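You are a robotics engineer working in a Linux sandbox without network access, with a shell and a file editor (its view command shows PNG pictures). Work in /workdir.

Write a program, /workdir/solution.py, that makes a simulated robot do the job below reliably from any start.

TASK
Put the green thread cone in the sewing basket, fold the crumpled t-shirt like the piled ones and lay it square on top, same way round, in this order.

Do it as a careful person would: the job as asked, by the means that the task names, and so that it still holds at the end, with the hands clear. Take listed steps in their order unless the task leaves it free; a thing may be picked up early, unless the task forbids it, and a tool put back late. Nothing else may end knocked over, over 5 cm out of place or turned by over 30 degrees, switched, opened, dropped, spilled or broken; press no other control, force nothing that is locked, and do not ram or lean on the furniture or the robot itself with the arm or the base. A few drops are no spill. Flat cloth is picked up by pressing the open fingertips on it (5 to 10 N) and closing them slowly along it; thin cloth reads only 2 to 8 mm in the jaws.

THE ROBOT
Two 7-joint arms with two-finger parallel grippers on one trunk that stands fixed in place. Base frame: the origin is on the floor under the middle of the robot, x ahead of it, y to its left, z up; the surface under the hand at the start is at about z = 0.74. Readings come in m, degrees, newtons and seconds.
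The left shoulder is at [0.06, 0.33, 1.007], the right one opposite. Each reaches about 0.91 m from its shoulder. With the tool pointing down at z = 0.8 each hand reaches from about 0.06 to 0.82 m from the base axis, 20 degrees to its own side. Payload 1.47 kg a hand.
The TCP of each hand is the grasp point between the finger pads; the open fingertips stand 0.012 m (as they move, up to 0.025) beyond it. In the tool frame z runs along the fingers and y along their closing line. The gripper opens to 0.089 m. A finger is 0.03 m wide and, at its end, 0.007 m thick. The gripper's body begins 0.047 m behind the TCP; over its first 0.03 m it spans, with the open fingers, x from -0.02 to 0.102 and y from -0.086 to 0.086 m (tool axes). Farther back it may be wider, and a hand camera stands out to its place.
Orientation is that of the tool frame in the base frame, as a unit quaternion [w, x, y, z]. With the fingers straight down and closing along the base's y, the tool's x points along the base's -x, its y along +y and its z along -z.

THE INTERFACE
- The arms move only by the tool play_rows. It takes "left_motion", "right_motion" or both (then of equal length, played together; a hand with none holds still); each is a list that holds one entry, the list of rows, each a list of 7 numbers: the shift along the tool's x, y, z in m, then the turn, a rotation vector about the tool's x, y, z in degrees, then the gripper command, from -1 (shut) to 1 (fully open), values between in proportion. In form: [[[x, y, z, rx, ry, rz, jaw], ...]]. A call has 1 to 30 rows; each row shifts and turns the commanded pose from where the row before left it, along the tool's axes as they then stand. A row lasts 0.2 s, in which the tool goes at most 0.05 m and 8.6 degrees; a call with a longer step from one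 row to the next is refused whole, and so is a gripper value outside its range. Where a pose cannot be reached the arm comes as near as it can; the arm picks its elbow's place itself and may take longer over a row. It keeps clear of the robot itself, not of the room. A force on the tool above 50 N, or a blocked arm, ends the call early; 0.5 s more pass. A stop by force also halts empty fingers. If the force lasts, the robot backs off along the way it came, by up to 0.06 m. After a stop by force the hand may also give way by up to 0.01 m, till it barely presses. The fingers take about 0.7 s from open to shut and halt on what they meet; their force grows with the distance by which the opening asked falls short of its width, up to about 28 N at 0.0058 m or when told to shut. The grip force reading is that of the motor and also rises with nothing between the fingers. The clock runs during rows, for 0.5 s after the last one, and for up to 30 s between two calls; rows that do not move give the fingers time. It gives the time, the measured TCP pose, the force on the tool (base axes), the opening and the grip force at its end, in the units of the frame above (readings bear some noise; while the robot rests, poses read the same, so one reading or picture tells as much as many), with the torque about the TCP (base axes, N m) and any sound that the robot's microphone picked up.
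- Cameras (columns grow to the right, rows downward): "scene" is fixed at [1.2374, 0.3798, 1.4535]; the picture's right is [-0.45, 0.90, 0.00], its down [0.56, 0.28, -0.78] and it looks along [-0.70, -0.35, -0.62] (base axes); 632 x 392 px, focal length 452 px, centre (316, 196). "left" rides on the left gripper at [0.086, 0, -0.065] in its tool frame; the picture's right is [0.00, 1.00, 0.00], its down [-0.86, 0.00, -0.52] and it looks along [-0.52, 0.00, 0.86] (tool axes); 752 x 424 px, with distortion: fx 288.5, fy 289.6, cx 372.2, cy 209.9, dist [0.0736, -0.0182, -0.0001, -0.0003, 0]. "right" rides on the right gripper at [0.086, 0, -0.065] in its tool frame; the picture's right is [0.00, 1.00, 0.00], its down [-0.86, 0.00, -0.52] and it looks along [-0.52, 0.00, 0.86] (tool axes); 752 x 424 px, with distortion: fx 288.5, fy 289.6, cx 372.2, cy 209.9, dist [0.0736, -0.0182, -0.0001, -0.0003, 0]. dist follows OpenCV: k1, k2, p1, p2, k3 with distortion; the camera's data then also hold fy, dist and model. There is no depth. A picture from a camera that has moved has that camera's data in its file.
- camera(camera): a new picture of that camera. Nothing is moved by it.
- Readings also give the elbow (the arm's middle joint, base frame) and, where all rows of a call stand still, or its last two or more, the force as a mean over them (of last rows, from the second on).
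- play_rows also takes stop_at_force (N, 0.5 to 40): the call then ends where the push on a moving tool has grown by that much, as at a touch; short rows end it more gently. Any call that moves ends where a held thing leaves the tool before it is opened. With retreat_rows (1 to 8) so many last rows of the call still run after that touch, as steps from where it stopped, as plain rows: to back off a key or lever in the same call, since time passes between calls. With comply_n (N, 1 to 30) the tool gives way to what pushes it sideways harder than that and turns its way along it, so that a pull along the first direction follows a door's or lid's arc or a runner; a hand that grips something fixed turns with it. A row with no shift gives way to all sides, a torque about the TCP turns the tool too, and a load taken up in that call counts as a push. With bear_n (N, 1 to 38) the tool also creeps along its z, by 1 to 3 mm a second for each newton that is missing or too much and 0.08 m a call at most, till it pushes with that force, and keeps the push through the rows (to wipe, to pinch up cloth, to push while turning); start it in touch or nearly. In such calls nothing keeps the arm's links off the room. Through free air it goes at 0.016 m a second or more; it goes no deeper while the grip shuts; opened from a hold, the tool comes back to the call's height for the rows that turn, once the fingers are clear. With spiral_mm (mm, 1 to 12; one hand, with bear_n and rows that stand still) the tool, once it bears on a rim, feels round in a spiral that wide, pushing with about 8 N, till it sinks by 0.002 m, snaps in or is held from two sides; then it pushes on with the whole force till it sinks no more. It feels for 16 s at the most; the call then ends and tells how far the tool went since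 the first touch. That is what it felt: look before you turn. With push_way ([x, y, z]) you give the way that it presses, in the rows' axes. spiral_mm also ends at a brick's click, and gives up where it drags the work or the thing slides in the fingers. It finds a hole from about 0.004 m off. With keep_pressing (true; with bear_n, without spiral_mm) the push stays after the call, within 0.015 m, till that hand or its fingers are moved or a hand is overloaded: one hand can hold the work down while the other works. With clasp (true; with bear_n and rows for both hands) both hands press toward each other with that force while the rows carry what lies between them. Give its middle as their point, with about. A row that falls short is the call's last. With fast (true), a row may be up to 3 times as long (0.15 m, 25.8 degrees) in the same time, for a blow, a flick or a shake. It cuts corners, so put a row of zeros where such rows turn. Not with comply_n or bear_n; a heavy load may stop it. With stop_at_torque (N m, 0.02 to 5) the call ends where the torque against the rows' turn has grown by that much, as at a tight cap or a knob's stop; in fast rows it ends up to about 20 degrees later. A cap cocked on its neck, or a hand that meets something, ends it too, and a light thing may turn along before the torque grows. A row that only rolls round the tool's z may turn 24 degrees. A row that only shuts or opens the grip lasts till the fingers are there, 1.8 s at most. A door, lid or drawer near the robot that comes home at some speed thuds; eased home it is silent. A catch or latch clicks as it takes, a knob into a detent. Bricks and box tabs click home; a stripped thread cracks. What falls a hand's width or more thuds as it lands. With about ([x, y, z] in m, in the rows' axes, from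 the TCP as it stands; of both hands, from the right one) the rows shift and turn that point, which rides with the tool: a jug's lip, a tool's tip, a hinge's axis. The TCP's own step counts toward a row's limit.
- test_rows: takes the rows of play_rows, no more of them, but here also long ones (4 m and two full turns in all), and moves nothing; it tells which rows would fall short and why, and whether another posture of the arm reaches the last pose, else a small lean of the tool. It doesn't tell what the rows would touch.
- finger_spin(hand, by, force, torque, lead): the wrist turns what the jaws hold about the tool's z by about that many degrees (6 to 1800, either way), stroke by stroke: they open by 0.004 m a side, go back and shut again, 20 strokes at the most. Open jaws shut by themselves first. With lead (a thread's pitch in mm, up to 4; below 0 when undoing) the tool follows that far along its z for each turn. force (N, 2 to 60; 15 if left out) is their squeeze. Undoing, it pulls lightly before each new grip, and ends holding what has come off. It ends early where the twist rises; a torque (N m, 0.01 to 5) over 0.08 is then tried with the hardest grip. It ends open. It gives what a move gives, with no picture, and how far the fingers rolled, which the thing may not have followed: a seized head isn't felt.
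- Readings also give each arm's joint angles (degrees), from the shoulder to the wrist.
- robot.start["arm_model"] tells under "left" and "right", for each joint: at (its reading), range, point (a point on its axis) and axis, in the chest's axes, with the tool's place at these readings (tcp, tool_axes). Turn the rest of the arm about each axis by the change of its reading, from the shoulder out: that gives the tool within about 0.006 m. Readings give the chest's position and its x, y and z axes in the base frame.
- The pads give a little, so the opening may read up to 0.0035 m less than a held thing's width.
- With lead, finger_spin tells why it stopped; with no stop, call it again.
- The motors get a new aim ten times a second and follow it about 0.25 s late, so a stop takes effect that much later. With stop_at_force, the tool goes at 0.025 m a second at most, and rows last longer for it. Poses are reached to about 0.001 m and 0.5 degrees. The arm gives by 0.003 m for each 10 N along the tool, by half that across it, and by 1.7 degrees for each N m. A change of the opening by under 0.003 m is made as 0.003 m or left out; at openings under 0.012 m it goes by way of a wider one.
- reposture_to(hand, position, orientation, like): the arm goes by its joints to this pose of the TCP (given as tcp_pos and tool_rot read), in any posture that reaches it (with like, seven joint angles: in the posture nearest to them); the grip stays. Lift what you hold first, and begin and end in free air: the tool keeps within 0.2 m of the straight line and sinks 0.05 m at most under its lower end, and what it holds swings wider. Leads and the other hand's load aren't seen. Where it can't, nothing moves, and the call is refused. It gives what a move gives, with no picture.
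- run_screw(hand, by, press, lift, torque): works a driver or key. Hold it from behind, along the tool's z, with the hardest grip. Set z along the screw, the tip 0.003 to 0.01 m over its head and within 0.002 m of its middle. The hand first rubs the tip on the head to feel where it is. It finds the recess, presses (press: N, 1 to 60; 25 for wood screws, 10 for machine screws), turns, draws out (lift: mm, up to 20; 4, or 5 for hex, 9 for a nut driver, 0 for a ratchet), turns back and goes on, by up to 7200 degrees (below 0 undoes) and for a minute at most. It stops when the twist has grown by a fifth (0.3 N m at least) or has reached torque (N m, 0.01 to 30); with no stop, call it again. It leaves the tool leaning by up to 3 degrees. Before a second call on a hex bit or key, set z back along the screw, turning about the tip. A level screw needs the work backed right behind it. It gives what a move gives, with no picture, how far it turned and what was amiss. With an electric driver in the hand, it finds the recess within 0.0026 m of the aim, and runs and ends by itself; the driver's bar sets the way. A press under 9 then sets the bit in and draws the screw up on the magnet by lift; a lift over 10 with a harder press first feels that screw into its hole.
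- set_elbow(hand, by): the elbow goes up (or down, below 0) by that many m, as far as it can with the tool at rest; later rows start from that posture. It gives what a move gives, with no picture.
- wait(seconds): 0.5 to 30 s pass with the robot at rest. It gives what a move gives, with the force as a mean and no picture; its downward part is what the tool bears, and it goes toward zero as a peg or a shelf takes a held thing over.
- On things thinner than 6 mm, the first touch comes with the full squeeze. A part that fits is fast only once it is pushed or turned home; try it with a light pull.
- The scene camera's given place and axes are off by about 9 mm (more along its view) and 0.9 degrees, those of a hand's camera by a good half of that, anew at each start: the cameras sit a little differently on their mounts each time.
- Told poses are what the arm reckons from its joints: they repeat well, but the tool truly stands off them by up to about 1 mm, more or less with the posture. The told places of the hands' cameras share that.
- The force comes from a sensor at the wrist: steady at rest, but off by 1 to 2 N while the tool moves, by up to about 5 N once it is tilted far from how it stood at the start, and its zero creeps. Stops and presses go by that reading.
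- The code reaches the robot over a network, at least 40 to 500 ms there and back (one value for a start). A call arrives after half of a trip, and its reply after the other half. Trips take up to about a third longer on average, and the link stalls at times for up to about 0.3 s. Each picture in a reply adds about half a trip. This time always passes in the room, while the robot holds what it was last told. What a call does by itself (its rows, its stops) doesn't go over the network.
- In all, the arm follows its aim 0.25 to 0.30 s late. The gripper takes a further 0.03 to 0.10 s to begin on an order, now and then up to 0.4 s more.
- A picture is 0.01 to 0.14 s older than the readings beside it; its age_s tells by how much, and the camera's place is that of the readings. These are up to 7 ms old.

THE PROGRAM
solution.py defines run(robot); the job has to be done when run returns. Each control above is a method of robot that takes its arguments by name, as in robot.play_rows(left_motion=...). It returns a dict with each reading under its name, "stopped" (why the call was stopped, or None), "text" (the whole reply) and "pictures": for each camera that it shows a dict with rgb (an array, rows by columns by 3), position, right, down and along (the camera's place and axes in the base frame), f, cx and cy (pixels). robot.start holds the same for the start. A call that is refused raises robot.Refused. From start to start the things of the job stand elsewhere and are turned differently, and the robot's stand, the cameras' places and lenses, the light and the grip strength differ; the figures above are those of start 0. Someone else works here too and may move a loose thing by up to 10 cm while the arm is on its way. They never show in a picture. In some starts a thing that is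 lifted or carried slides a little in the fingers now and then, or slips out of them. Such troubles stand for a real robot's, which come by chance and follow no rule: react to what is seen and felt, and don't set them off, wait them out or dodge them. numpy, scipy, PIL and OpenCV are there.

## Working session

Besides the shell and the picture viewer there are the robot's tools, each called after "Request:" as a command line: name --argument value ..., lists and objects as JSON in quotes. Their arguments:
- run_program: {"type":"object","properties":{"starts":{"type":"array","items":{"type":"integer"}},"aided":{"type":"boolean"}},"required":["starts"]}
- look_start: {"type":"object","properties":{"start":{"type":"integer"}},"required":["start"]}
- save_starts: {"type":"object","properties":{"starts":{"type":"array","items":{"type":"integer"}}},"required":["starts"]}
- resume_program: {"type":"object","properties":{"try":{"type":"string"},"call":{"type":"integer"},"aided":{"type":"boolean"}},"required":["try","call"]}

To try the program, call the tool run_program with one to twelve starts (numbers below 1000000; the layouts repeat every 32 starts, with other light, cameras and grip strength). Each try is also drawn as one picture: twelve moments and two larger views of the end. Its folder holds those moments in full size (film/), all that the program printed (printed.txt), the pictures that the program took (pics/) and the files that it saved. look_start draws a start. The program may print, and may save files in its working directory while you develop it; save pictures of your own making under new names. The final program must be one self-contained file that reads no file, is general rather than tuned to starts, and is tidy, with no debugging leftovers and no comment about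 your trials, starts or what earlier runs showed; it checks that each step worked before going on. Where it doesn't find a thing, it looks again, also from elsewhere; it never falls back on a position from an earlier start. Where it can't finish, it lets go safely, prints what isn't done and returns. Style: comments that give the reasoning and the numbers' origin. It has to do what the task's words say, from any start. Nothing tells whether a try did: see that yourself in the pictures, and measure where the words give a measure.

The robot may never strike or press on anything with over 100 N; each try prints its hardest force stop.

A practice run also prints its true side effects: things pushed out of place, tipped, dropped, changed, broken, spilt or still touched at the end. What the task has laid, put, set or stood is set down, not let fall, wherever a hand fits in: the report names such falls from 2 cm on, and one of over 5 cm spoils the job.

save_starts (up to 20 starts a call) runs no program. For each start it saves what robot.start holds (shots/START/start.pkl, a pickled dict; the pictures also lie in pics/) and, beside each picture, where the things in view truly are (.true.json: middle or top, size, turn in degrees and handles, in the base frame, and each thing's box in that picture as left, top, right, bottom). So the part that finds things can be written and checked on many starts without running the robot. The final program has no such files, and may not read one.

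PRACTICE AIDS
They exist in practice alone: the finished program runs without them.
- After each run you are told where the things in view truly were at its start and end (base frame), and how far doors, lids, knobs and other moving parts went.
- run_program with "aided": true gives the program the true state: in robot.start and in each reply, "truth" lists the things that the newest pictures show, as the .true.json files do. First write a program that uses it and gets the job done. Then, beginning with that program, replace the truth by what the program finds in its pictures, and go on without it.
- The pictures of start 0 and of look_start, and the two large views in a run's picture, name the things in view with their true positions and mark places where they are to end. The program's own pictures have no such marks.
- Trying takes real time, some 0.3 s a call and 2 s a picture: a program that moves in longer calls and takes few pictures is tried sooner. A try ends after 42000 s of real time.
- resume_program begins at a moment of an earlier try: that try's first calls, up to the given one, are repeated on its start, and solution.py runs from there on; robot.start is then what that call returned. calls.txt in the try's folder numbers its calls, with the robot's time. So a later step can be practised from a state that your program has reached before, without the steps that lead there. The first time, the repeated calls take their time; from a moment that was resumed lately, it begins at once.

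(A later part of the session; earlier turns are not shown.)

```bash
cd /workdir; cut -c1-260 runs/024_start3/log.txt; ls runs/024_start3 runs/024_start3/pics; cat dev/crop.py dev/mp.py
```

```text
1 wait run:1861 t=496.3 r=1
resumed 022_start3:91
3 play go_alone:779 t=497.8 r=1 l[0.42  0.381 1.065] F[-0.2  0.   0. ] w0.0887 j[ -8 -23   0 123   0  79  17] r[0.459 0.004 1.102] F[ 0.1 -0.8 -0.2] w0.0880 j[ 21  -3  23 102 -12  68  48]
4 repo untwist:289 t=499.1 r=1 r[0.459 0.003 1.102] F[ 0.1 -0.8 -0.3] w0.0880 j[ 21  -3  23 102 -12  68  48]
5 came <lambda>:1871 right [([[0.43, 0.02, 0.744], [0.426, -0.026, 0.747], [0.534, -0.047, 0.761], [0.495, 0.048, 0.755]], [0.42, 0.012, 0.742], 0.27)]
   BAND [ 0.628 -0.003] 176.5 length 0.221 width 0.182 bulge 0.002
7 play o_take:1884 t=503.8 r=4 l[0.423 0.076 0.805] F[-0.1  0.5  0.1] w0.0615 j[ -2  10  36 140  -6  26 124] r[ 0.413 -0.056  0.806] F[ 0.4 -0.4  0.4] w0.0600 j[ 15   9  22 140  -4  25 133]
8 play press:884 t=506.7 r=29 l[0.424 0.077 0.767] F[0.3 0.4 3.9] w0.0592 j[  2  16  29 140 -15  19 131] r[ 0.414 -0.057  0.768] F[ 0.2 -0.8  3.6] w0.0605 j[ 18  15  18 140 -10  18 137]
9 play o_take:1886 t=513.6 r=223 l[0.444 0.074 0.77 ] F[-1.9  1.1  9.4] w0.0080 j[ 19  15  11 143 -36   7 150] r[ 0.435 -0.056  0.771] F[-0.1  0.   8.7] w0.0040 j[ 33  15   0 142 -31   8 157]
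10 play o_take:1889 t=516.1 r=56 l[0.462 0.074 0.845] F[-0.2  0.  -0.6] w0.0067 j[  8   5  24 140 -12  20 130] r[ 0.453 -0.059  0.845] F[ 0.1 -1.1  0.2] w0.0035 j[ 26   5   9 139 -14  22 141]
   TRIAL O1 0.042 [0.008, 0.004] [0.0067, 0.0035]
11 came o_take:1892 left [([[0.453, 0.02, 0.828], [0.45, -0.032, 0.828], [0.527, -0.043, 0.76], [0.502, 0.048, 0.784]], [0.448, 0.023, 0.819], 0.23)]
12 came o_take:1892 right [([[0.453, 0.02, 0.828], [0.45, -0.032, 0.828], [0.527, -0.043, 0.76], [0.502, 0.048, 0.783]], [0.448, 0.023, 0.819], 0.23)]
13 came o_take:1892 scene [([[0.453, 0.02, 0.828], [0.45, -0.032, 0.828], [0.527, -0.043, 0.76], [0.502, 0.048, 0.783]], [0.448, 0.023, 0.819], 0.23)]
14 play put_down:1895 t=518.6 r=55 l[0.442 0.075 0.774] F[-0.4  0.4  3.2] w0.0073 j[ 14  14  15 143 -36   8 150] r[ 0.433 -0.057  0.774] F[ 0.4 -0.2  2.8] w0.0035 j[ 32  14   2 142 -30   9 156]
15 play release:916 t=520.7 r=41 l[0.429 0.081 0.88 ] F[-0.3  0.2 -0.3] w0.0300 j[  6  -7  29 145   1  25 121] r[ 0.419 -0.062  0.881] F[ 0.5 -1.   0.2] w0.0300 j[ 29  -5   9 144 -10  27 140]
17 play go_alone:779 t=524.4 r=4 l[0.42  0.381 1.064] F[-0.1  0.2  0. ] w0.0885 j[  5 -23 -10 123  -4  80  21] r[0.459 0.003 1.101] F[-0.2 -0.9  0.2] w0.0887 j[ 37  -3   8 103 -13  67  48]
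18 came <lambda>:1871 right [([[0.435, 0.021, 0.748], [0.431, -0.031, 0.747], [0.534, -0.045, 0.761], [0.5, 0.05, 0.755]], [0.425, 0.029, 0.742], 0.27)]
   BAND [ 0.63  -0.007] 174.6 length 0.219 width 0.183 bulge 0.002
20 play o_take:1884 t=529.2 r=5 l[0.436 0.079 0.805] F[-0.2  0.  -0.2] w0.0732 j[ 12  10  21 138   0  27 117] r[ 0.422 -0.055  0.806] F[ 0.  -0.9  0.4] w0.0727 j[ 29  10   8 138   2  26 130]
21 play press:884 t=531.5 r=26 l[0.436 0.08  0.765] F[0.1 0.2 0.8] w0.0732 j[ 14  16  18 138  -4  20 120] r[ 0.422 -0.055  0.765] F[ 0.5 -0.6  1.8] w0.0727 j[ 30  16   7 138   0  20 131]
22 play o_take:1886 t=534.1 r=92 l[0.462 0.076 0.769] F[-1.8  0.1  7.9] w0.0088 j[ 26  17   4 141 -19   6 133] r[ 0.449 -0.055  0.77 ] F[-0.2 -0.5  8.1] w0.0080 j[ 45  17 -10 140 -18   8 148]
23 play o_take:1889 t=535.9 r=58 l[0.481 0.075 0.845] F[-0.1  0.3 -0.5] w0.0085 j[ 19   7  12 137  -7  20 122] r[ 0.468 -0.058  0.845] F[-0.1 -0.6  0. ] w0.0075 j[ 41   7  -7 137 -12  22 140]
   TRIAL O2 0.054 [0.0088, 0.008] [0.0085, 0.0075]
24 came o_take:1892 left [([[0.468, 0.017, 0.845], [0.467, -0.035, 0.841], [0.533, -0.043, 0.764], [0.51, 0.048, 0.796]], [0.464, 0.021, 0.826], 0.2)]
25 came o_take:1892 right [([[0.468, 0.017, 0.845], [0.467, -0.035, 0.841], [0.533, -0.043, 0.763], [0.51, 0.048, 0.796]], [0.464, 0.021, 0.826], 0.2)]
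26 came o_take:1892 scene [([[0.468, 0.017, 0.845], [0.467, -0.035, 0.841], [0.533, -0.043, 0.763], [0.51, 0.048, 0.796]], [0.464, 0.021, 0.826], 0.2)]
27 play o_lay:1902 t=541.4 r=144 l[ 0.498 -0.217  0.996] F[ 0.   0.1 -0.8] w0.0085 j[ 44  40  11  59  -4  70 156] r[ 0.529 -0.351  0.998] F[-0.1 -0.9  0.5] w0.0073 j[ 12   1 -18 110   8  72  68]
28 came o_lay:1903 scene [([[0.506, -0.277, 1.003], [0.52, -0.329, 0.996], [0.543, -0.322, 0.873], [0.515, -0.244, 0.939]], [0.497, -0.276, 0.984], 0.08)]
29 play o_lay:1905 t=546.0 r=145 l[ 0.682 -0.165  0.825] F[ 0.4 -0.2  0.3] w0.0085 j[ 25  64  19  54   3  40 132] r[ 0.717 -0.306  0.828] F[ 0.4 -0.1  1.9] w0.0075 j[  7  56 -13  56  16  78  71]
30 came o_lay:1906 scene [([[0.685, -0.223, 0.842], [0.707, -0.284, 0.826], [0.629, -0.29, 0.79], [0.682, -0.21, 0.789]], [0.684, -0.228, 0.82], 0.21)]
31 play o_lay:1908 t=548.7 r=85 l[ 0.718 -0.153  0.823] F[-0.1  0.3 -0.2] w0.0253 j[ 23  66  21  55   4  30 127] r[ 0.752 -0.297  0.828] F[-0.1 -0.9  0.9] w0.0255 j[  8  57 -13  55  17  71  71]
32 play release:916 t=551.6 r=46 l[ 0.705 -0.127  0.924] F[-0.2  0.2 -0.1] w0.0305 j[ 19  51  21  66   7  35 127] r[ 0.751 -0.301  0.938] F[ 0.4 -1.3  0.8] w0.0295 j[  8  48 -14  54  16  76  72]
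34 play go_alone:779 t=556.6 r=5 l[0.42  0.381 1.066] F[ 0.   0.2 -0.1] w0.0887 j[-20 -23  10 123   4  80  14] r[ 0.586 -0.254  1.1  ] F[ 0.  -1.1  0.3] w0.0885 j[ 19  -4  -9 105  -4  61  11]
35 came lies_well:1743 right [([[0.761, -0.218, 0.801], [0.769, -0.271, 0.795], [0.631, -0.29, 0.79], [0.683, -0.208, 0.791]], [0.745, -0.22, 0.81], 0.26)]
   WELL True
37 play go_alone:779 t=562.1 r=5 l[ 0.596 -0.041  0.861] F[ 0.1  0.  -0.2] w0.0887 j[   2   33   32  108   53   21 -111] r[ 0.42  -0.359  1.065] F[ 0.3 -0.8  0.8] w0.0885 j[ 10 -24 -12 123  -5  80  25]
38 came side_look:1913 left [([[0.761, -0.218, 0.801], [0.769, -0.271, 0.795], [0.631, -0.29, 0.79], [0.683, -0.208, 0.791]], [0.745, -0.22, 0.81], 0.26)]
runs/024_start3:
005_<lambda>.pkl
011_o_take.pkl
012_o_take.pkl
013_o_take.pkl
018_<lambda>.pkl
024_o_take.pkl
025_o_take.pkl
026_o_take.pkl
028_o_lay.pkl
030_o_lay.pkl
035_lies_well.pkl
038_side_look.pkl
calls.txt
film
film.png
log.txt
pics
printed.txt
solution.py

runs/024_start3/pics:
309_right.json
309_right.png
314_right.json
314_right.png
320_left.json
320_left.png
321_right.json
321_right.png
322_scene.json
322_scene.png
327_right.json
327_right.png
333_left.json
333_left.png
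334_right.json
334_right.png
335_scene.json
335_scene.png
337_scene.json
337_scene.png
339_scene.json
339_scene.png
344_right.json
344_right.png
347_left.json
347_left.png
# usage: crop.py cols scale x0 y0 x1 y1 files
import sys,pickle,cv2,numpy as np
cols=int(sys.argv[1]); sc=float(sys.argv[2]); x0,y0,x1,y1=map(int,sys.argv[3:7]); ims=[]
for f in sys.argv[7:]:
    m=cv2.resize(np.ascontiguousarray(pickle.load(open(f,'rb'))[0]['rgb'][y0:y1,x0:x1,::-1]),None,fx=sc,fy=sc,interpolation=cv2.INTER_CUBIC)
    cv2.putText(m,f.replace('runs/','')[:-4],(2,12),0,0.42,(0,0,0),1,cv2.LINE_AA); ims.append(m)
while len(ims)%cols: ims.append(ims[0]*0)
cv2.imwrite('dev/v.png',np.vstack([np.hstack(ims[i:i+cols]) for i in range(0,len(ims),cols)]))
# usage: mp.py cols scale pkls... : maps (x up, y left) around the work centre, with true corners
import sys,pickle,glob,re,os
exec(''.join(open(f).read() for f in sorted(glob.glob('src/[a-d]_*.py'))))
cols=int(sys.argv[1]); sc=float(sys.argv[2]); ims=[]
z=float(os.environ.get('Z',0.746)); H=int(os.environ.get('H',130)); W=int(os.environ.get('W',140))
for f in sys.argv[3:]:
    p=pickle.load(open(f,'rb')); st=p[3]
    hand='right' if dist(p[0]['position'],st['at']['right'][:3])<dist(p[0]['position'],st['at']['left'][:3]) else 'left'
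    v=View(p[0],st['fix'][hand]); t=[t for t in p[1] or [] if t['name']=='yellow t-shirt']
    cen=np.array(st['centre'])
    if os.environ.get('C')=='shirt' and t: cen=np.array(t[0]['centre'][:2])
    if os.environ.get('C')=='pile': cen=st['pile']['centre']
    cell=CELL/sc
    r,c=np.mgrid[:int(2*H*sc),:int(2*W*sc)]
    pts=np.stack([cen[0]+H*CELL-r*cell,cen[1]+W*CELL-c*cell,np.full(r.shape,z)],-1)
    m=cv2.remap(np.ascontiguousarray(p[0]['rgb']),v.pixels(pts).astype(np.float32),None,cv2.INTER_CUBIC)[:,:,::-1].copy()
    px=lambda q:(int((cen[1]+W*CELL-q[1])/cell),int((cen[0]+H*CELL-q[0])/cell))
    if t:
        for j,q in enumerate(t[0]['own_corners']): cv2.circle(m,px(q),3,(0,0,255) if j<2 else (255,0,0),-1)
    for k in range(-8,9):
        x=round(cen[0]*20+k)/20; y=round(cen[1]*20+k)/20
        cv2.putText(m,'-%.2f'%x,(0,px((x,0))[1]+3),0,0.3,(0,0,0),1); k%2 or cv2.putText(m,'|%.2f'%y,(px((0,y))[0]-1,m.shape[0]-3),0,0.3,(0,0,0),1)
    cv2.putText(m,f.replace('runs/','')[:-4],(40,12),0,0.42,(0,0,0),1,cv2.LINE_AA); ims.append(m)
while len(ims)%cols: ims.append(ims[0]*0)
cv2.imwrite('dev/v.png',np.vstack([np.hstack(ims[i:i+cols]) for i in range(0,len(ims),cols)]))
```

View /workdir/runs/024_start3/film.png

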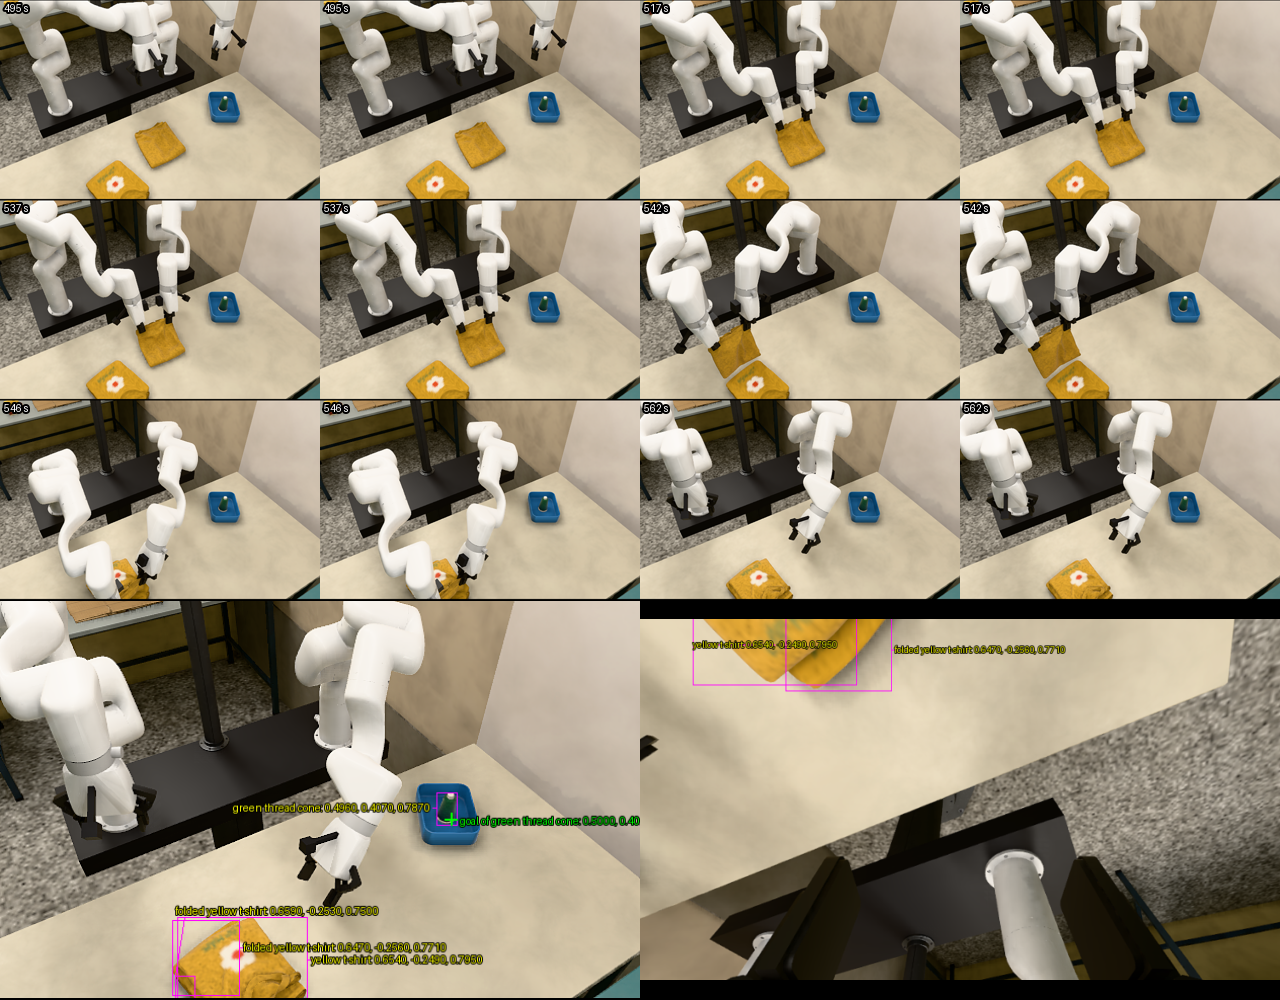

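```bash
cd /workdir; python3 dev/crop.py 1 2.2 130 20 620 330 runs/024_start3/035_lies_well.pkl; cp dev/v.png dev/v1.png; C=pile Z=0.797 H=85 W=85 python3 dev/mp.py 2 3.5 runs/024_start3/035_lies_well.pkl runs/022_start3/091*.pkl; grep -n "^CELL" src/*
```

```text
src/b_see.py:5:CELL = 0.002          # side of a cell in the maps of the table; about a pixel from 0.55 m up
```

View /workdir/dev/v.png

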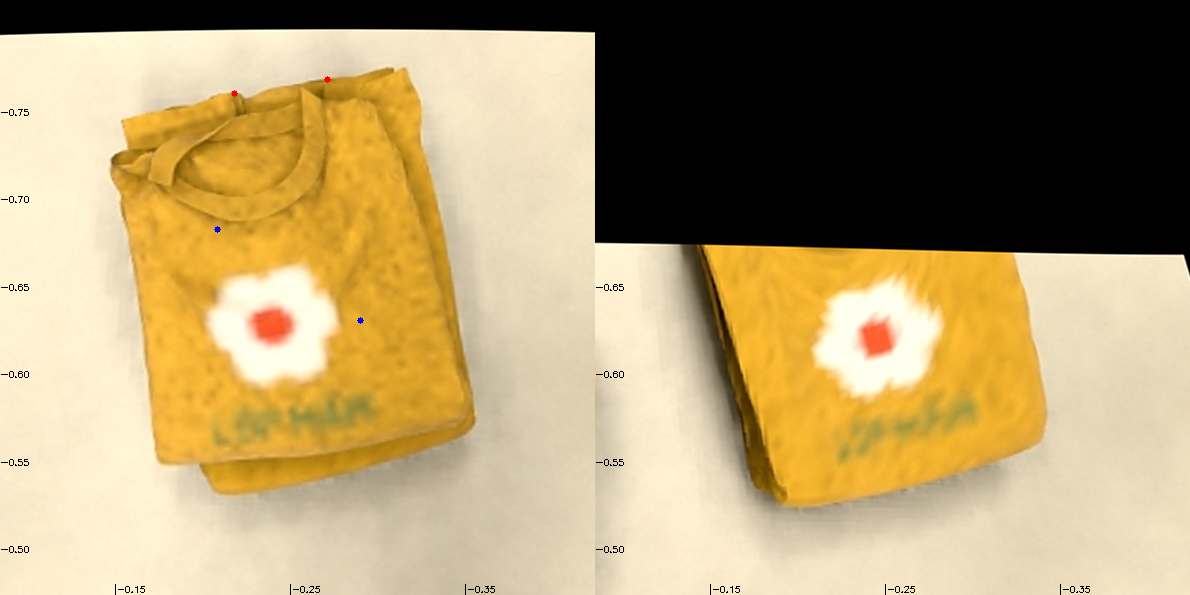

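```bash
cd /workdir; R=runs/024_start3; python3 dev/crop.py 2 1.9 210 130 540 424 $R/011*.pkl $R/012*.pkl $R/024*.pkl $R/025*.pkl
```

```text
(no output)
```

View /workdir/dev/v.png

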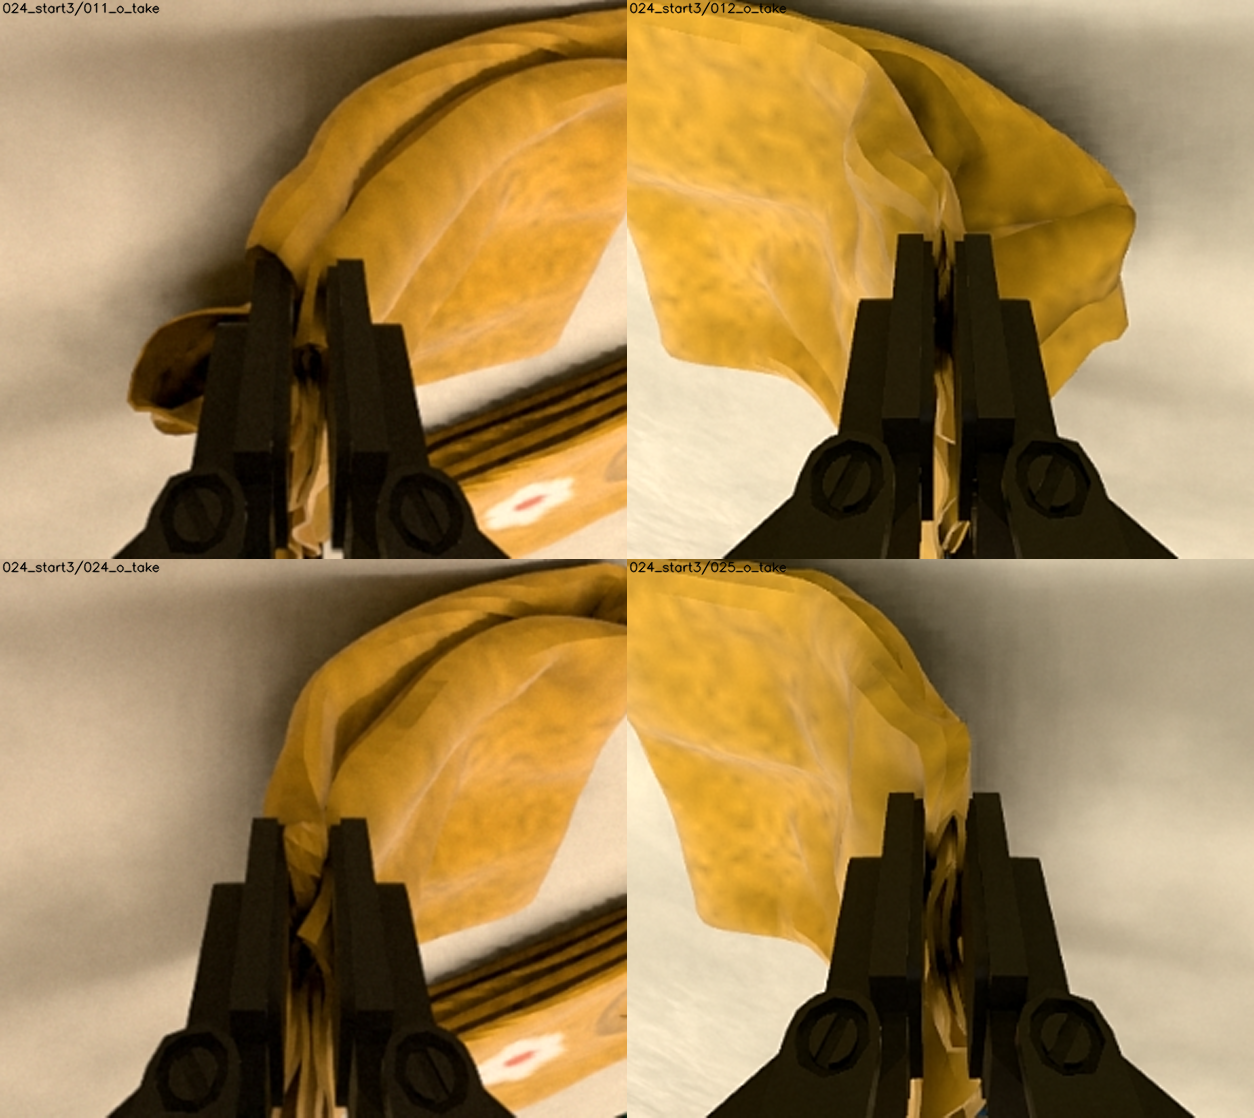

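```bash
cd /workdir; cp -r src dev/src_024; cat src/e_cone.py; sed -n 1,225p src/c_shirt.py; cat dev/build.sh dev/variants.py
```

```text
# ------------------------------------------------------------------ the cone

class ConeJob:
    def __init__(self, bench):
        self.bench, self.arms = bench, bench.arms

    def see(self, view):
        """Place of the cone in a picture, and its way if it looks long from there; or None."""
        bench, z = self.bench, self.bench.table + 0.035
        for blob in sorted(view.blobs(GREEN, 40), key=len, reverse=True):
            places = view.places(blob, z)
            centre, way, length, width = box_around(places)
            # Seen from above it is 0.048 m across, from the side 0.07 m long; walls and lettering are neither.
            if 0.025 < width < 0.075 and length < 0.17 and bench.edge - 0.03 < centre[0] < bench.edge + 0.7:
                return places.mean(0), way if length > 1.35 * width else None
        return None

    def find(self):
        """Search the table, then look straight down on the cone: only a lying one looks long from there."""
        bench = self.bench
        for shift in ((-0.08, -0.1), (0.0, 0.3), (0.0, -0.4), (0.2, 0.0), (-0.2, 0.0)):
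            place = bench.centre + shift
            found = self.see(bench.look(nearer_hand(place), place, 0.66))
            for _ in range(3):
                if found is None:
                    break
                place = found[0]
                found = self.see(bench.look(nearer_hand(place), place, 0.36))
                if found and dist(found[0], place) < 0.025:
                    return found
        raise Trouble("the thread cone is not to be seen")

    def grips(self, hand, xy, way):
        """Grips round the middle of a standing cone or across a lying one, with the fingers clear of the shirt."""
        bench = self.bench
        if way is not None:
            options = bench.grips(hand, xy, perp(way), 0.075, bench.table + 0.004, slack=0)
        else:
            options = bench.grips(hand, xy, perp(xy - SHOULDER[hand][:2]), 0.075, bench.table + 0.022, slack=90)

        def on_shirt(s):
            return self.shirt is not None and max(depth_in(self.shirt.outline, p) for p in hand_points(s)[:4]) > -0.005

        return sorted((s for _, s in options if np.linalg.norm(s[LEAN]) <= 30), key=on_shirt)

    def setting_down(self, hand, grip, xy, goal):
        """The grip carried from xy to a goal. It may turn about the vertical only, so the cone stays upright."""
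        options = []
        for turn in range(-120, 121, 15):
            frame = Frame(goal, turn)
            s = changed(grip, xy=frame.place(grip[XY] - xy), yaw=grip[YAW] + turn, lean=frame.turned(grip[LEAN]))
            if all(reachable(hand, changed(s, z=s[Z] + lift)) for lift in (0.0, 0.09)) and yaw_strain(hand, s) < 140:
                options.append(s)
        return min(options, key=lambda s: yaw_strain(hand, s), default=None)

    def plan(self, xy, way):
        """Hand, grip and goal: the basket if one hand reaches both, else a free place that both hands reach."""
        bench = self.bench
        goals = [middle(bench.basket)]
        between = [np.array([x, y]) for x in np.arange(bench.edge + 0.06, 0.62, 0.02) for y in np.arange(-0.2, 0.3, 0.02)]
        things = [outline for outline, _ in bench.obstacles()] + ([self.shirt.outline] if self.shirt else [])
        between = [p for p in between if max(depth_in(outline, p) for outline in things) < -0.055]
        goals += sorted(between, key=lambda p: max(dist(p, SHOULDER[h][:2]) for h in HANDS))[:5]
        for goal in goals:
            for hand in HANDS:
                for grip in self.grips(hand, xy, way)[:6]:
                    high = changed(grip, z=grip[Z] + 0.09)
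                    if reachable(hand, high) and self.setting_down(hand, grip, xy, goal) is not None:
                        return hand, grip, goal
        raise Trouble("the thread cone is out of reach")

    def carry(self, xy, way):
        bench, arms = self.bench, self.arms
        hand, grip, goal = self.plan(xy, way)
        into_basket = depth_in(bench.basket, goal) > 0
        # 0.09 m takes the fingertips over the cone, and the cone's foot over the heap and the basket's rim.
        above = changed(grip, z=grip[Z] + 0.09)
        bench.go_alone(hand, above)
        found = self.see(bench.view(hand))
        if found is None or dist(found[0], xy) > 0.022:
            raise Trouble("the thread cone has moved")
        arms.move(step=0.03, **{hand: [changed(grip, z=grip[Z] + 0.07)]})
        if arms.move(touch=8.0, **{hand: [grip]}):
            raise Trouble("the fingers met something on their way down")
        arms.move(**{hand: [changed(grip, gap=0.0)]})
        if arms.width(hand) < 0.015:
            raise Trouble("the hand missed the thread cone")
        down = self.setting_down(hand, changed(grip, gap=0.0), xy, goal)
        arms.move(step=0.03, **{hand: [changed(above, gap=0.0), changed(down, z=above[Z])]})
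        if into_basket:
            self.follow_basket(hand, down)
            down = changed(down, xy=arms.at[hand][XY])
        if arms.width(hand) < 0.015:
            raise Trouble("the thread cone slipped out of the fingers")
        arms.move(step=0.02, **{hand: [changed(down, z=down[Z] + 0.03)]})
        arms.move(touch=3.0, **{hand: [changed(down, z=down[Z] - 0.012)]})
        loose = changed(arms.at[hand], gap=arms.width(hand) + 0.025)
        arms.move(step=0.03, **{hand: [loose] * 3 + [changed(loose, z=above[Z] + 0.01)]})

    def follow_basket(self, hand, down):
        """From above the basket: see that it is still there, and go after it if it isn't."""
        bench, was = self.bench, middle(self.bench.basket)
        view = bench.view(hand)
        blobs = view.blobs(BLUE, 300)
        if blobs:
            seen = box_around(view.places(np.vstack(blobs), bench.table + BASKET_HEIGHT))[0]
            # The fingers hide its near part, which shifts what is seen of it by up to 0.03 m.
            if dist(seen, was) > 0.035:
                bench.basket = bench.basket + seen - was
                self.arms.move(step=0.03, **{hand: [changed(self.arms.at[hand], xy=down[XY] + seen - was)]})

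    def run(self):
        bench = self.bench
        self.shirt = bench.look_at_cloth(height=0.02)
        for _ in range(8):
            try:
                xy, way = self.find()
                if depth_in(bench.basket, xy) > -0.1:
                    bench.see_basket(bench.look("left", middle(bench.basket), 0.5))
                if depth_in(bench.basket, xy) > 0.015:
                    return
                self.carry(xy, way)
            except Trouble:
                bench.let_go()
        raise Trouble("the thread cone is not in the basket")


# ----------------------------------------------------------------- the shirt

# The flat shirt as the hand camera measures it, in m from the middle of the hem
# (up the shirt, across it): hem corner, armpit, the cuff's two corners, neck.
HEM, ARMPIT, CUFF, SLEEVE, NECK = np.array([(0.0, 0.153), (0.251, 0.155), (0.234, 0.189), (0.309, 0.236),
                                            (0.426, 0.055)])
LENGTH = NECK[0]
FLOWER = np.array([0.304, 0.0])
PATTERN = np.array([p * (1, -1) for p in (HEM, ARMPIT, CUFF, SLEEVE, NECK)] + [NECK, SLEEVE, CUFF, ARMPIT, HEM])


def sampled(polygon, step):
    """Evenly spaced points round an anticlockwise polygon, and their outward normals."""
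    closed = np.vstack([polygon, polygon[:1]])
    run = np.r_[0, np.cumsum(np.linalg.norm(np.diff(closed, axis=0), axis=1))]
    at = np.arange(step / 2, run[-1], step)
    points = np.stack([np.interp(at, run, closed[:, i]) for i in (0, 1)], 1)
    along = np.roll(points, -1, 0) - np.roll(points, 1, 0)
    along /= np.maximum(np.linalg.norm(along, axis=1, keepdims=True), 1e-9)
    return points, along[:, ::-1] * (1, -1)


class Frame:
    """Places on the table by their distance from an origin, along a way and to its left."""

    def __init__(self, origin, angle):
        self.origin, self.angle = np.array(origin, float), wrap(angle)
        self.up = direction(angle)
        self.left = perp(self.up)

    def turned(self, local):
        return np.asarray(local, float) @ np.array([self.up, self.left])

    def place(self, local):
        return self.origin + self.turned(local)

    def local(self, xy):
        return (np.asarray(xy, float) - self.origin) @ np.array([self.up, self.left]).T


class Corner:
    """A corner of the cloth's outline. share is the part of a disc round it that is cloth: 1/4 at a right angle."""

    def __init__(self, xy, inward, share):
        self.xy, self.inward, self.share = xy, inward, share
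        self.held = xy + 0.014 * inward       # half a finger's width in: the middle of a pinch on it


class Cloth:
    """The shirt as it lies: its outline and, if it shows, the red dot of its print."""

    def __init__(self, outline, dot):
        self.outline, self.dot = outline, dot
        self.points, self.normals = sampled(gaussian_filter1d(outline, 1.5, axis=0, mode="wrap"), 0.004)
        self.inside = to_place(np.argwhere(filled(outline)[::2, ::2])[:, ::-1] * 2)
        radius = 0.03
        near = cKDTree(self.inside).query_ball_point(self.points, radius)
        self.shares = np.array([len(n) for n in near]) * (2 * CELL) ** 2 / (np.pi * radius ** 2)
        self.inwards = np.array([unit(self.inside[n].mean(0) - p) for n, p in zip(near, self.points)])

    def corner(self, way, near=None, within=np.inf):
        """The corner that stands out farthest along a way, within a distance of a place; or None."""
        merit = self.points @ unit(way) - 0.15 * self.shares
        if near is not None:
            merit[np.linalg.norm(self.points - near, axis=1) > within] = -np.inf
        i = np.argmax(merit)
        if np.isinf(merit[i]) or (near is not None and self.shares[i] > 0.44):
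            return None
        return self.corner_at(i)

    def extremes(self):
        """The two corners farthest apart, and the one that lies farthest from the line between them."""
        apart = np.linalg.norm(self.points[:, None] - self.points[None], axis=2)
        a, b = self.points[list(np.unravel_index(np.argmax(apart), apart.shape))]
        aside = max((self.corner(side * perp(b - a)) for side in (1, -1)), key=lambda c: abs((c.xy - a) @ perp(b - a)))
        return self.corner(a - b), self.corner(b - a), aside

    def corner_at(self, i):
        return Corner(self.points[i], self.inwards[i], self.shares[i])

    def sharpest(self):
        """Corners on all sides, the sharpest first: a heap's sharp corners are true ones, its round ones folds."""
        return sorted((self.corner(direction(angle)) for angle in range(0, 360, 45)), key=lambda corner: corner.share)

    def sleeves(self):
        """Likely tips of sleeves, the surest first. An armpit makes a notch, with the sleeve on its short side."""
        points, count = self.points, len(self.points)
        hull = np.sort(cv2.convexHull(points.astype(np.float32), returnPoints=False)[:, 0])
        found = []
        for first, last in zip(hull, np.r_[hull[1:], hull[0] + count]):
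            bay = points[np.arange(first, last + 1) % count]
            depths = (bay - bay[0]) @ perp(unit(bay[-1] - bay[0]))
            notch = bay[np.argmax(depths)]
            end, onward = min((first, -1), (last, 1), key=lambda e: dist(points[e[0] % count], notch))
            if depths.max() > 0.02 and dist(points[end % count], notch) < 0.13:
                # The corner beside the notch may be the cuff's lower one; the tip is sharper and up to 0.11 m on.
                near = (end + onward * np.arange(-3, 28)) % count
                tip = near[np.argmin(self.shares[near] + 0.0008 * np.arange(len(near)))]
                found.append((depths.max(), notch, self.corner_at(tip)))
        return [(notch, tip) for _, notch, tip in sorted(found, key=lambda sleeve: -sleeve[0])]


class Band:
    """Folded cloth between two long edges that run about along a frame.

    Its own frame starts in the middle of the end behind. bulge is how far any cloth stands out beside the edges."""

    def __init__(self, cloth, frame):
        local, facing = frame.local(cloth.points), cloth.normals @ frame.left
        low, high = local[:, 0].min(), local[:, 0].max()
        inner = (local[:, 0] > low + 0.02) & (local[:, 0] < high - 0.04)
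        edges = [local[inner & (side * facing > 0.7)] for side in (1, -1)]
        if min(map(len, edges)) < 15:
            raise Trouble("the folded shirt has no straight edges")
        left, right = (np.polyfit(*edge.T, 1) for edge in edges)
        slope, offset = (left + right) / 2
        frame = Frame(frame.place((low, offset + slope * low)), frame.angle + np.degrees(np.arctan(slope)))
        local = frame.local(cloth.points)
        end = np.median(local[(local[:, 0] < 0.04) & (abs(local[:, 1]) < 0.065), 0])
        self.frame = Frame(frame.place((end, 0)), frame.angle)
        self.length, self.width = local[:, 0].max() - end, np.polyval(left - right, (low + high) / 2)
        self.bulge = abs(local[:, 1]).max() - self.width / 2
        self.centre = self.frame.place((self.length / 2, 0))


class Fit:
    """The flat pattern laid over the cloth so that as much of its edge as possible runs along the cloth's."""

    STEP = 0.008
    points, normals = sampled(PATTERN, STEP)

    def __init__(self, cloth, guess=None):
        self.cloth = cloth
        # An edge point counts as near only if it also faces the same way.
        self.tree = cKDTree(np.c_[cloth.points, 0.015 * cloth.normals])
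        self.frame = max((self.refined(frame) for frame in ([guess] if guess else self.guesses())), key=self.score)
        self.on_edge = self.nearest(self.frame)[0] < 0.011

    def guesses(self):
        """Each pair of like-facing edge points votes for a place of the pattern, at each of 72 angles."""
        centre = np.array([0.55 * LENGTH, 0.0])
        low = middle(self.cloth.outline) - 0.3
        votes = []
        for angle in range(0, 360, 5):
            frame = Frame((0, 0), angle)
            i, j = np.nonzero(frame.turned(self.normals) @ self.cloth.normals.T > 0.94)
            cells = (self.cloth.points[j] - frame.turned(self.points - centre)[i] - low) / 0.01
            count = np.histogram2d(*cells.T, bins=60, range=[(0, 60)] * 2)[0].astype(np.float32)
            count = cv2.GaussianBlur(count, (0, 0), 0.8)
            peaks = np.argwhere((count == cv2.dilate(count, np.ones((5, 5)))) & (count > 0.6 * count.max()))
            votes += [(count[tuple(p)], low + 0.01 * (p + 0.5) - frame.turned(centre), angle) for p in peaks]
        votes.sort(key=lambda vote: -vote[0])
        return [Frame(origin, angle) for _, origin, angle in votes[:60]]

    def nearest(self, frame):
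        return self.tree.query(np.c_[frame.place(self.points), 0.015 * frame.turned(self.normals)])

    def refined(self, frame):
        for reach in (0.016, 0.013, 0.010, 0.008, 0.008):
            apart, j = self.nearest(frame)
            weight = 1 / (1 + (apart / reach) ** 4)
            arm, normal = frame.turned(self.points), frame.turned(self.normals)
            A = np.c_[normal, arm[:, 0] * normal[:, 1] - arm[:, 1] * normal[:, 0]]
            miss = ((self.cloth.points[j] - frame.origin - arm) * normal).sum(1)
            step = np.linalg.solve(A.T @ (A * weight[:, None]) + np.diag([0.5, 0.5, 0.02]), A.T @ (miss * weight))
            frame = Frame(frame.origin + step[:2], frame.angle + np.degrees(step[2]))
        return frame

    def area_outside(self, frame):
        """Cloth more than 0.01 m outside of the pattern, in square metres."""
        local = frame.local(self.cloth.inside[::4])
        apart, j = cKDTree(self.points).query(local)
        out = (apart > 0.01) & (((local - self.points[j]) * self.normals[j]).sum(1) > 0)
        return out.sum() * 4 * (2 * CELL) ** 2

    def shows_print(self, frame):
        return self.cloth.dot is not None and dist(self.cloth.dot, frame.place(FLOWER)) < 0.03

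    def score(self, frame):
        edge = (1 / (1 + (self.nearest(frame)[0] / 0.01) ** 4)).sum() * self.STEP
        return edge - 15 * self.area_outside(frame) + 0.15 * self.shows_print(frame)

    def share(self, where):
        """The part of the pattern's edge, where a condition on (up, across) holds, that was found."""
        return self.on_edge[where(*self.points.T)].mean()

    def face_up(self):
        """Whether the front is on top; None if the chest is not spread out enough to tell."""
        chest = self.frame.place([FLOWER + (0.06, 0.0), FLOWER + (0.0, 0.05), FLOWER - (0.0, 0.05)])
        if min(depth_in(self.cloth.outline, p) for p in chest) < 0.0:
            return None
        return True if self.shows_print(self.frame) else False if self.cloth.dot is None else None

    def hem_corner(self, side):
        return self.cloth.corner(self.frame.turned((-1, side)), self.frame.place(HEM * (1, side)), 0.05)

    def sleeve_tip(self, side):
        return self.cloth.corner(self.frame.turned((0.35, side)), self.frame.place(SLEEVE * (1, side)), 0.07)

    def outermost(self, side):
        """The tip of a sleeve, or of what shows of it if it is tucked in."""
        up, across = self.frame.local(self.cloth.points).T
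        merit = np.where((up > 0.29) & (up < 0.345), side * across + 0.35 * up, -np.inf)
        return self.cloth.corner_at(np.argmax(merit))

    def side_edge(self, side, low, high):
        """How far out the cloth's edge lies on one side, at each of its points between two lengths from the hem."""
        up, across = self.frame.local(self.cloth.points).T
        return side * across[(up > low) & (up < high) & (side * across > 0.03)
                             & (side * self.cloth.normals @ self.frame.left > 0.5)]

    def side_share(self, side, low, high):
        return self.share(lambda up, across: (up > low) & (up < high) & (side * across > 0.05))

    def shows_hem(self):
        """Folded front to back, the shirt has a straight end of the same width, but no sleeves stand out."""
        return (self.share(lambda up, across: up < 0.002) > 0.7 and np.ptp(self.cloth.points @ self.frame.left) > 0.36
                and min(self.side_share(side, 0.002, 0.1) for side in (1, -1)) > 0.7)

    def shows_sleeves(self):
        """One sleeve and its shoulder in full are enough to tell where the other one's tip is."""
        return self.score(self.frame) > 0.55 and (
            max(self.side_share(side, CUFF[0], LENGTH) for side in (1, -1)) > 0.55 or self.shows_hem())
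cd /workdir && cat src/[a-h]_*.py dev/aid.py dev/variants.py $1 > solution.py
VARIANTS = {}
```

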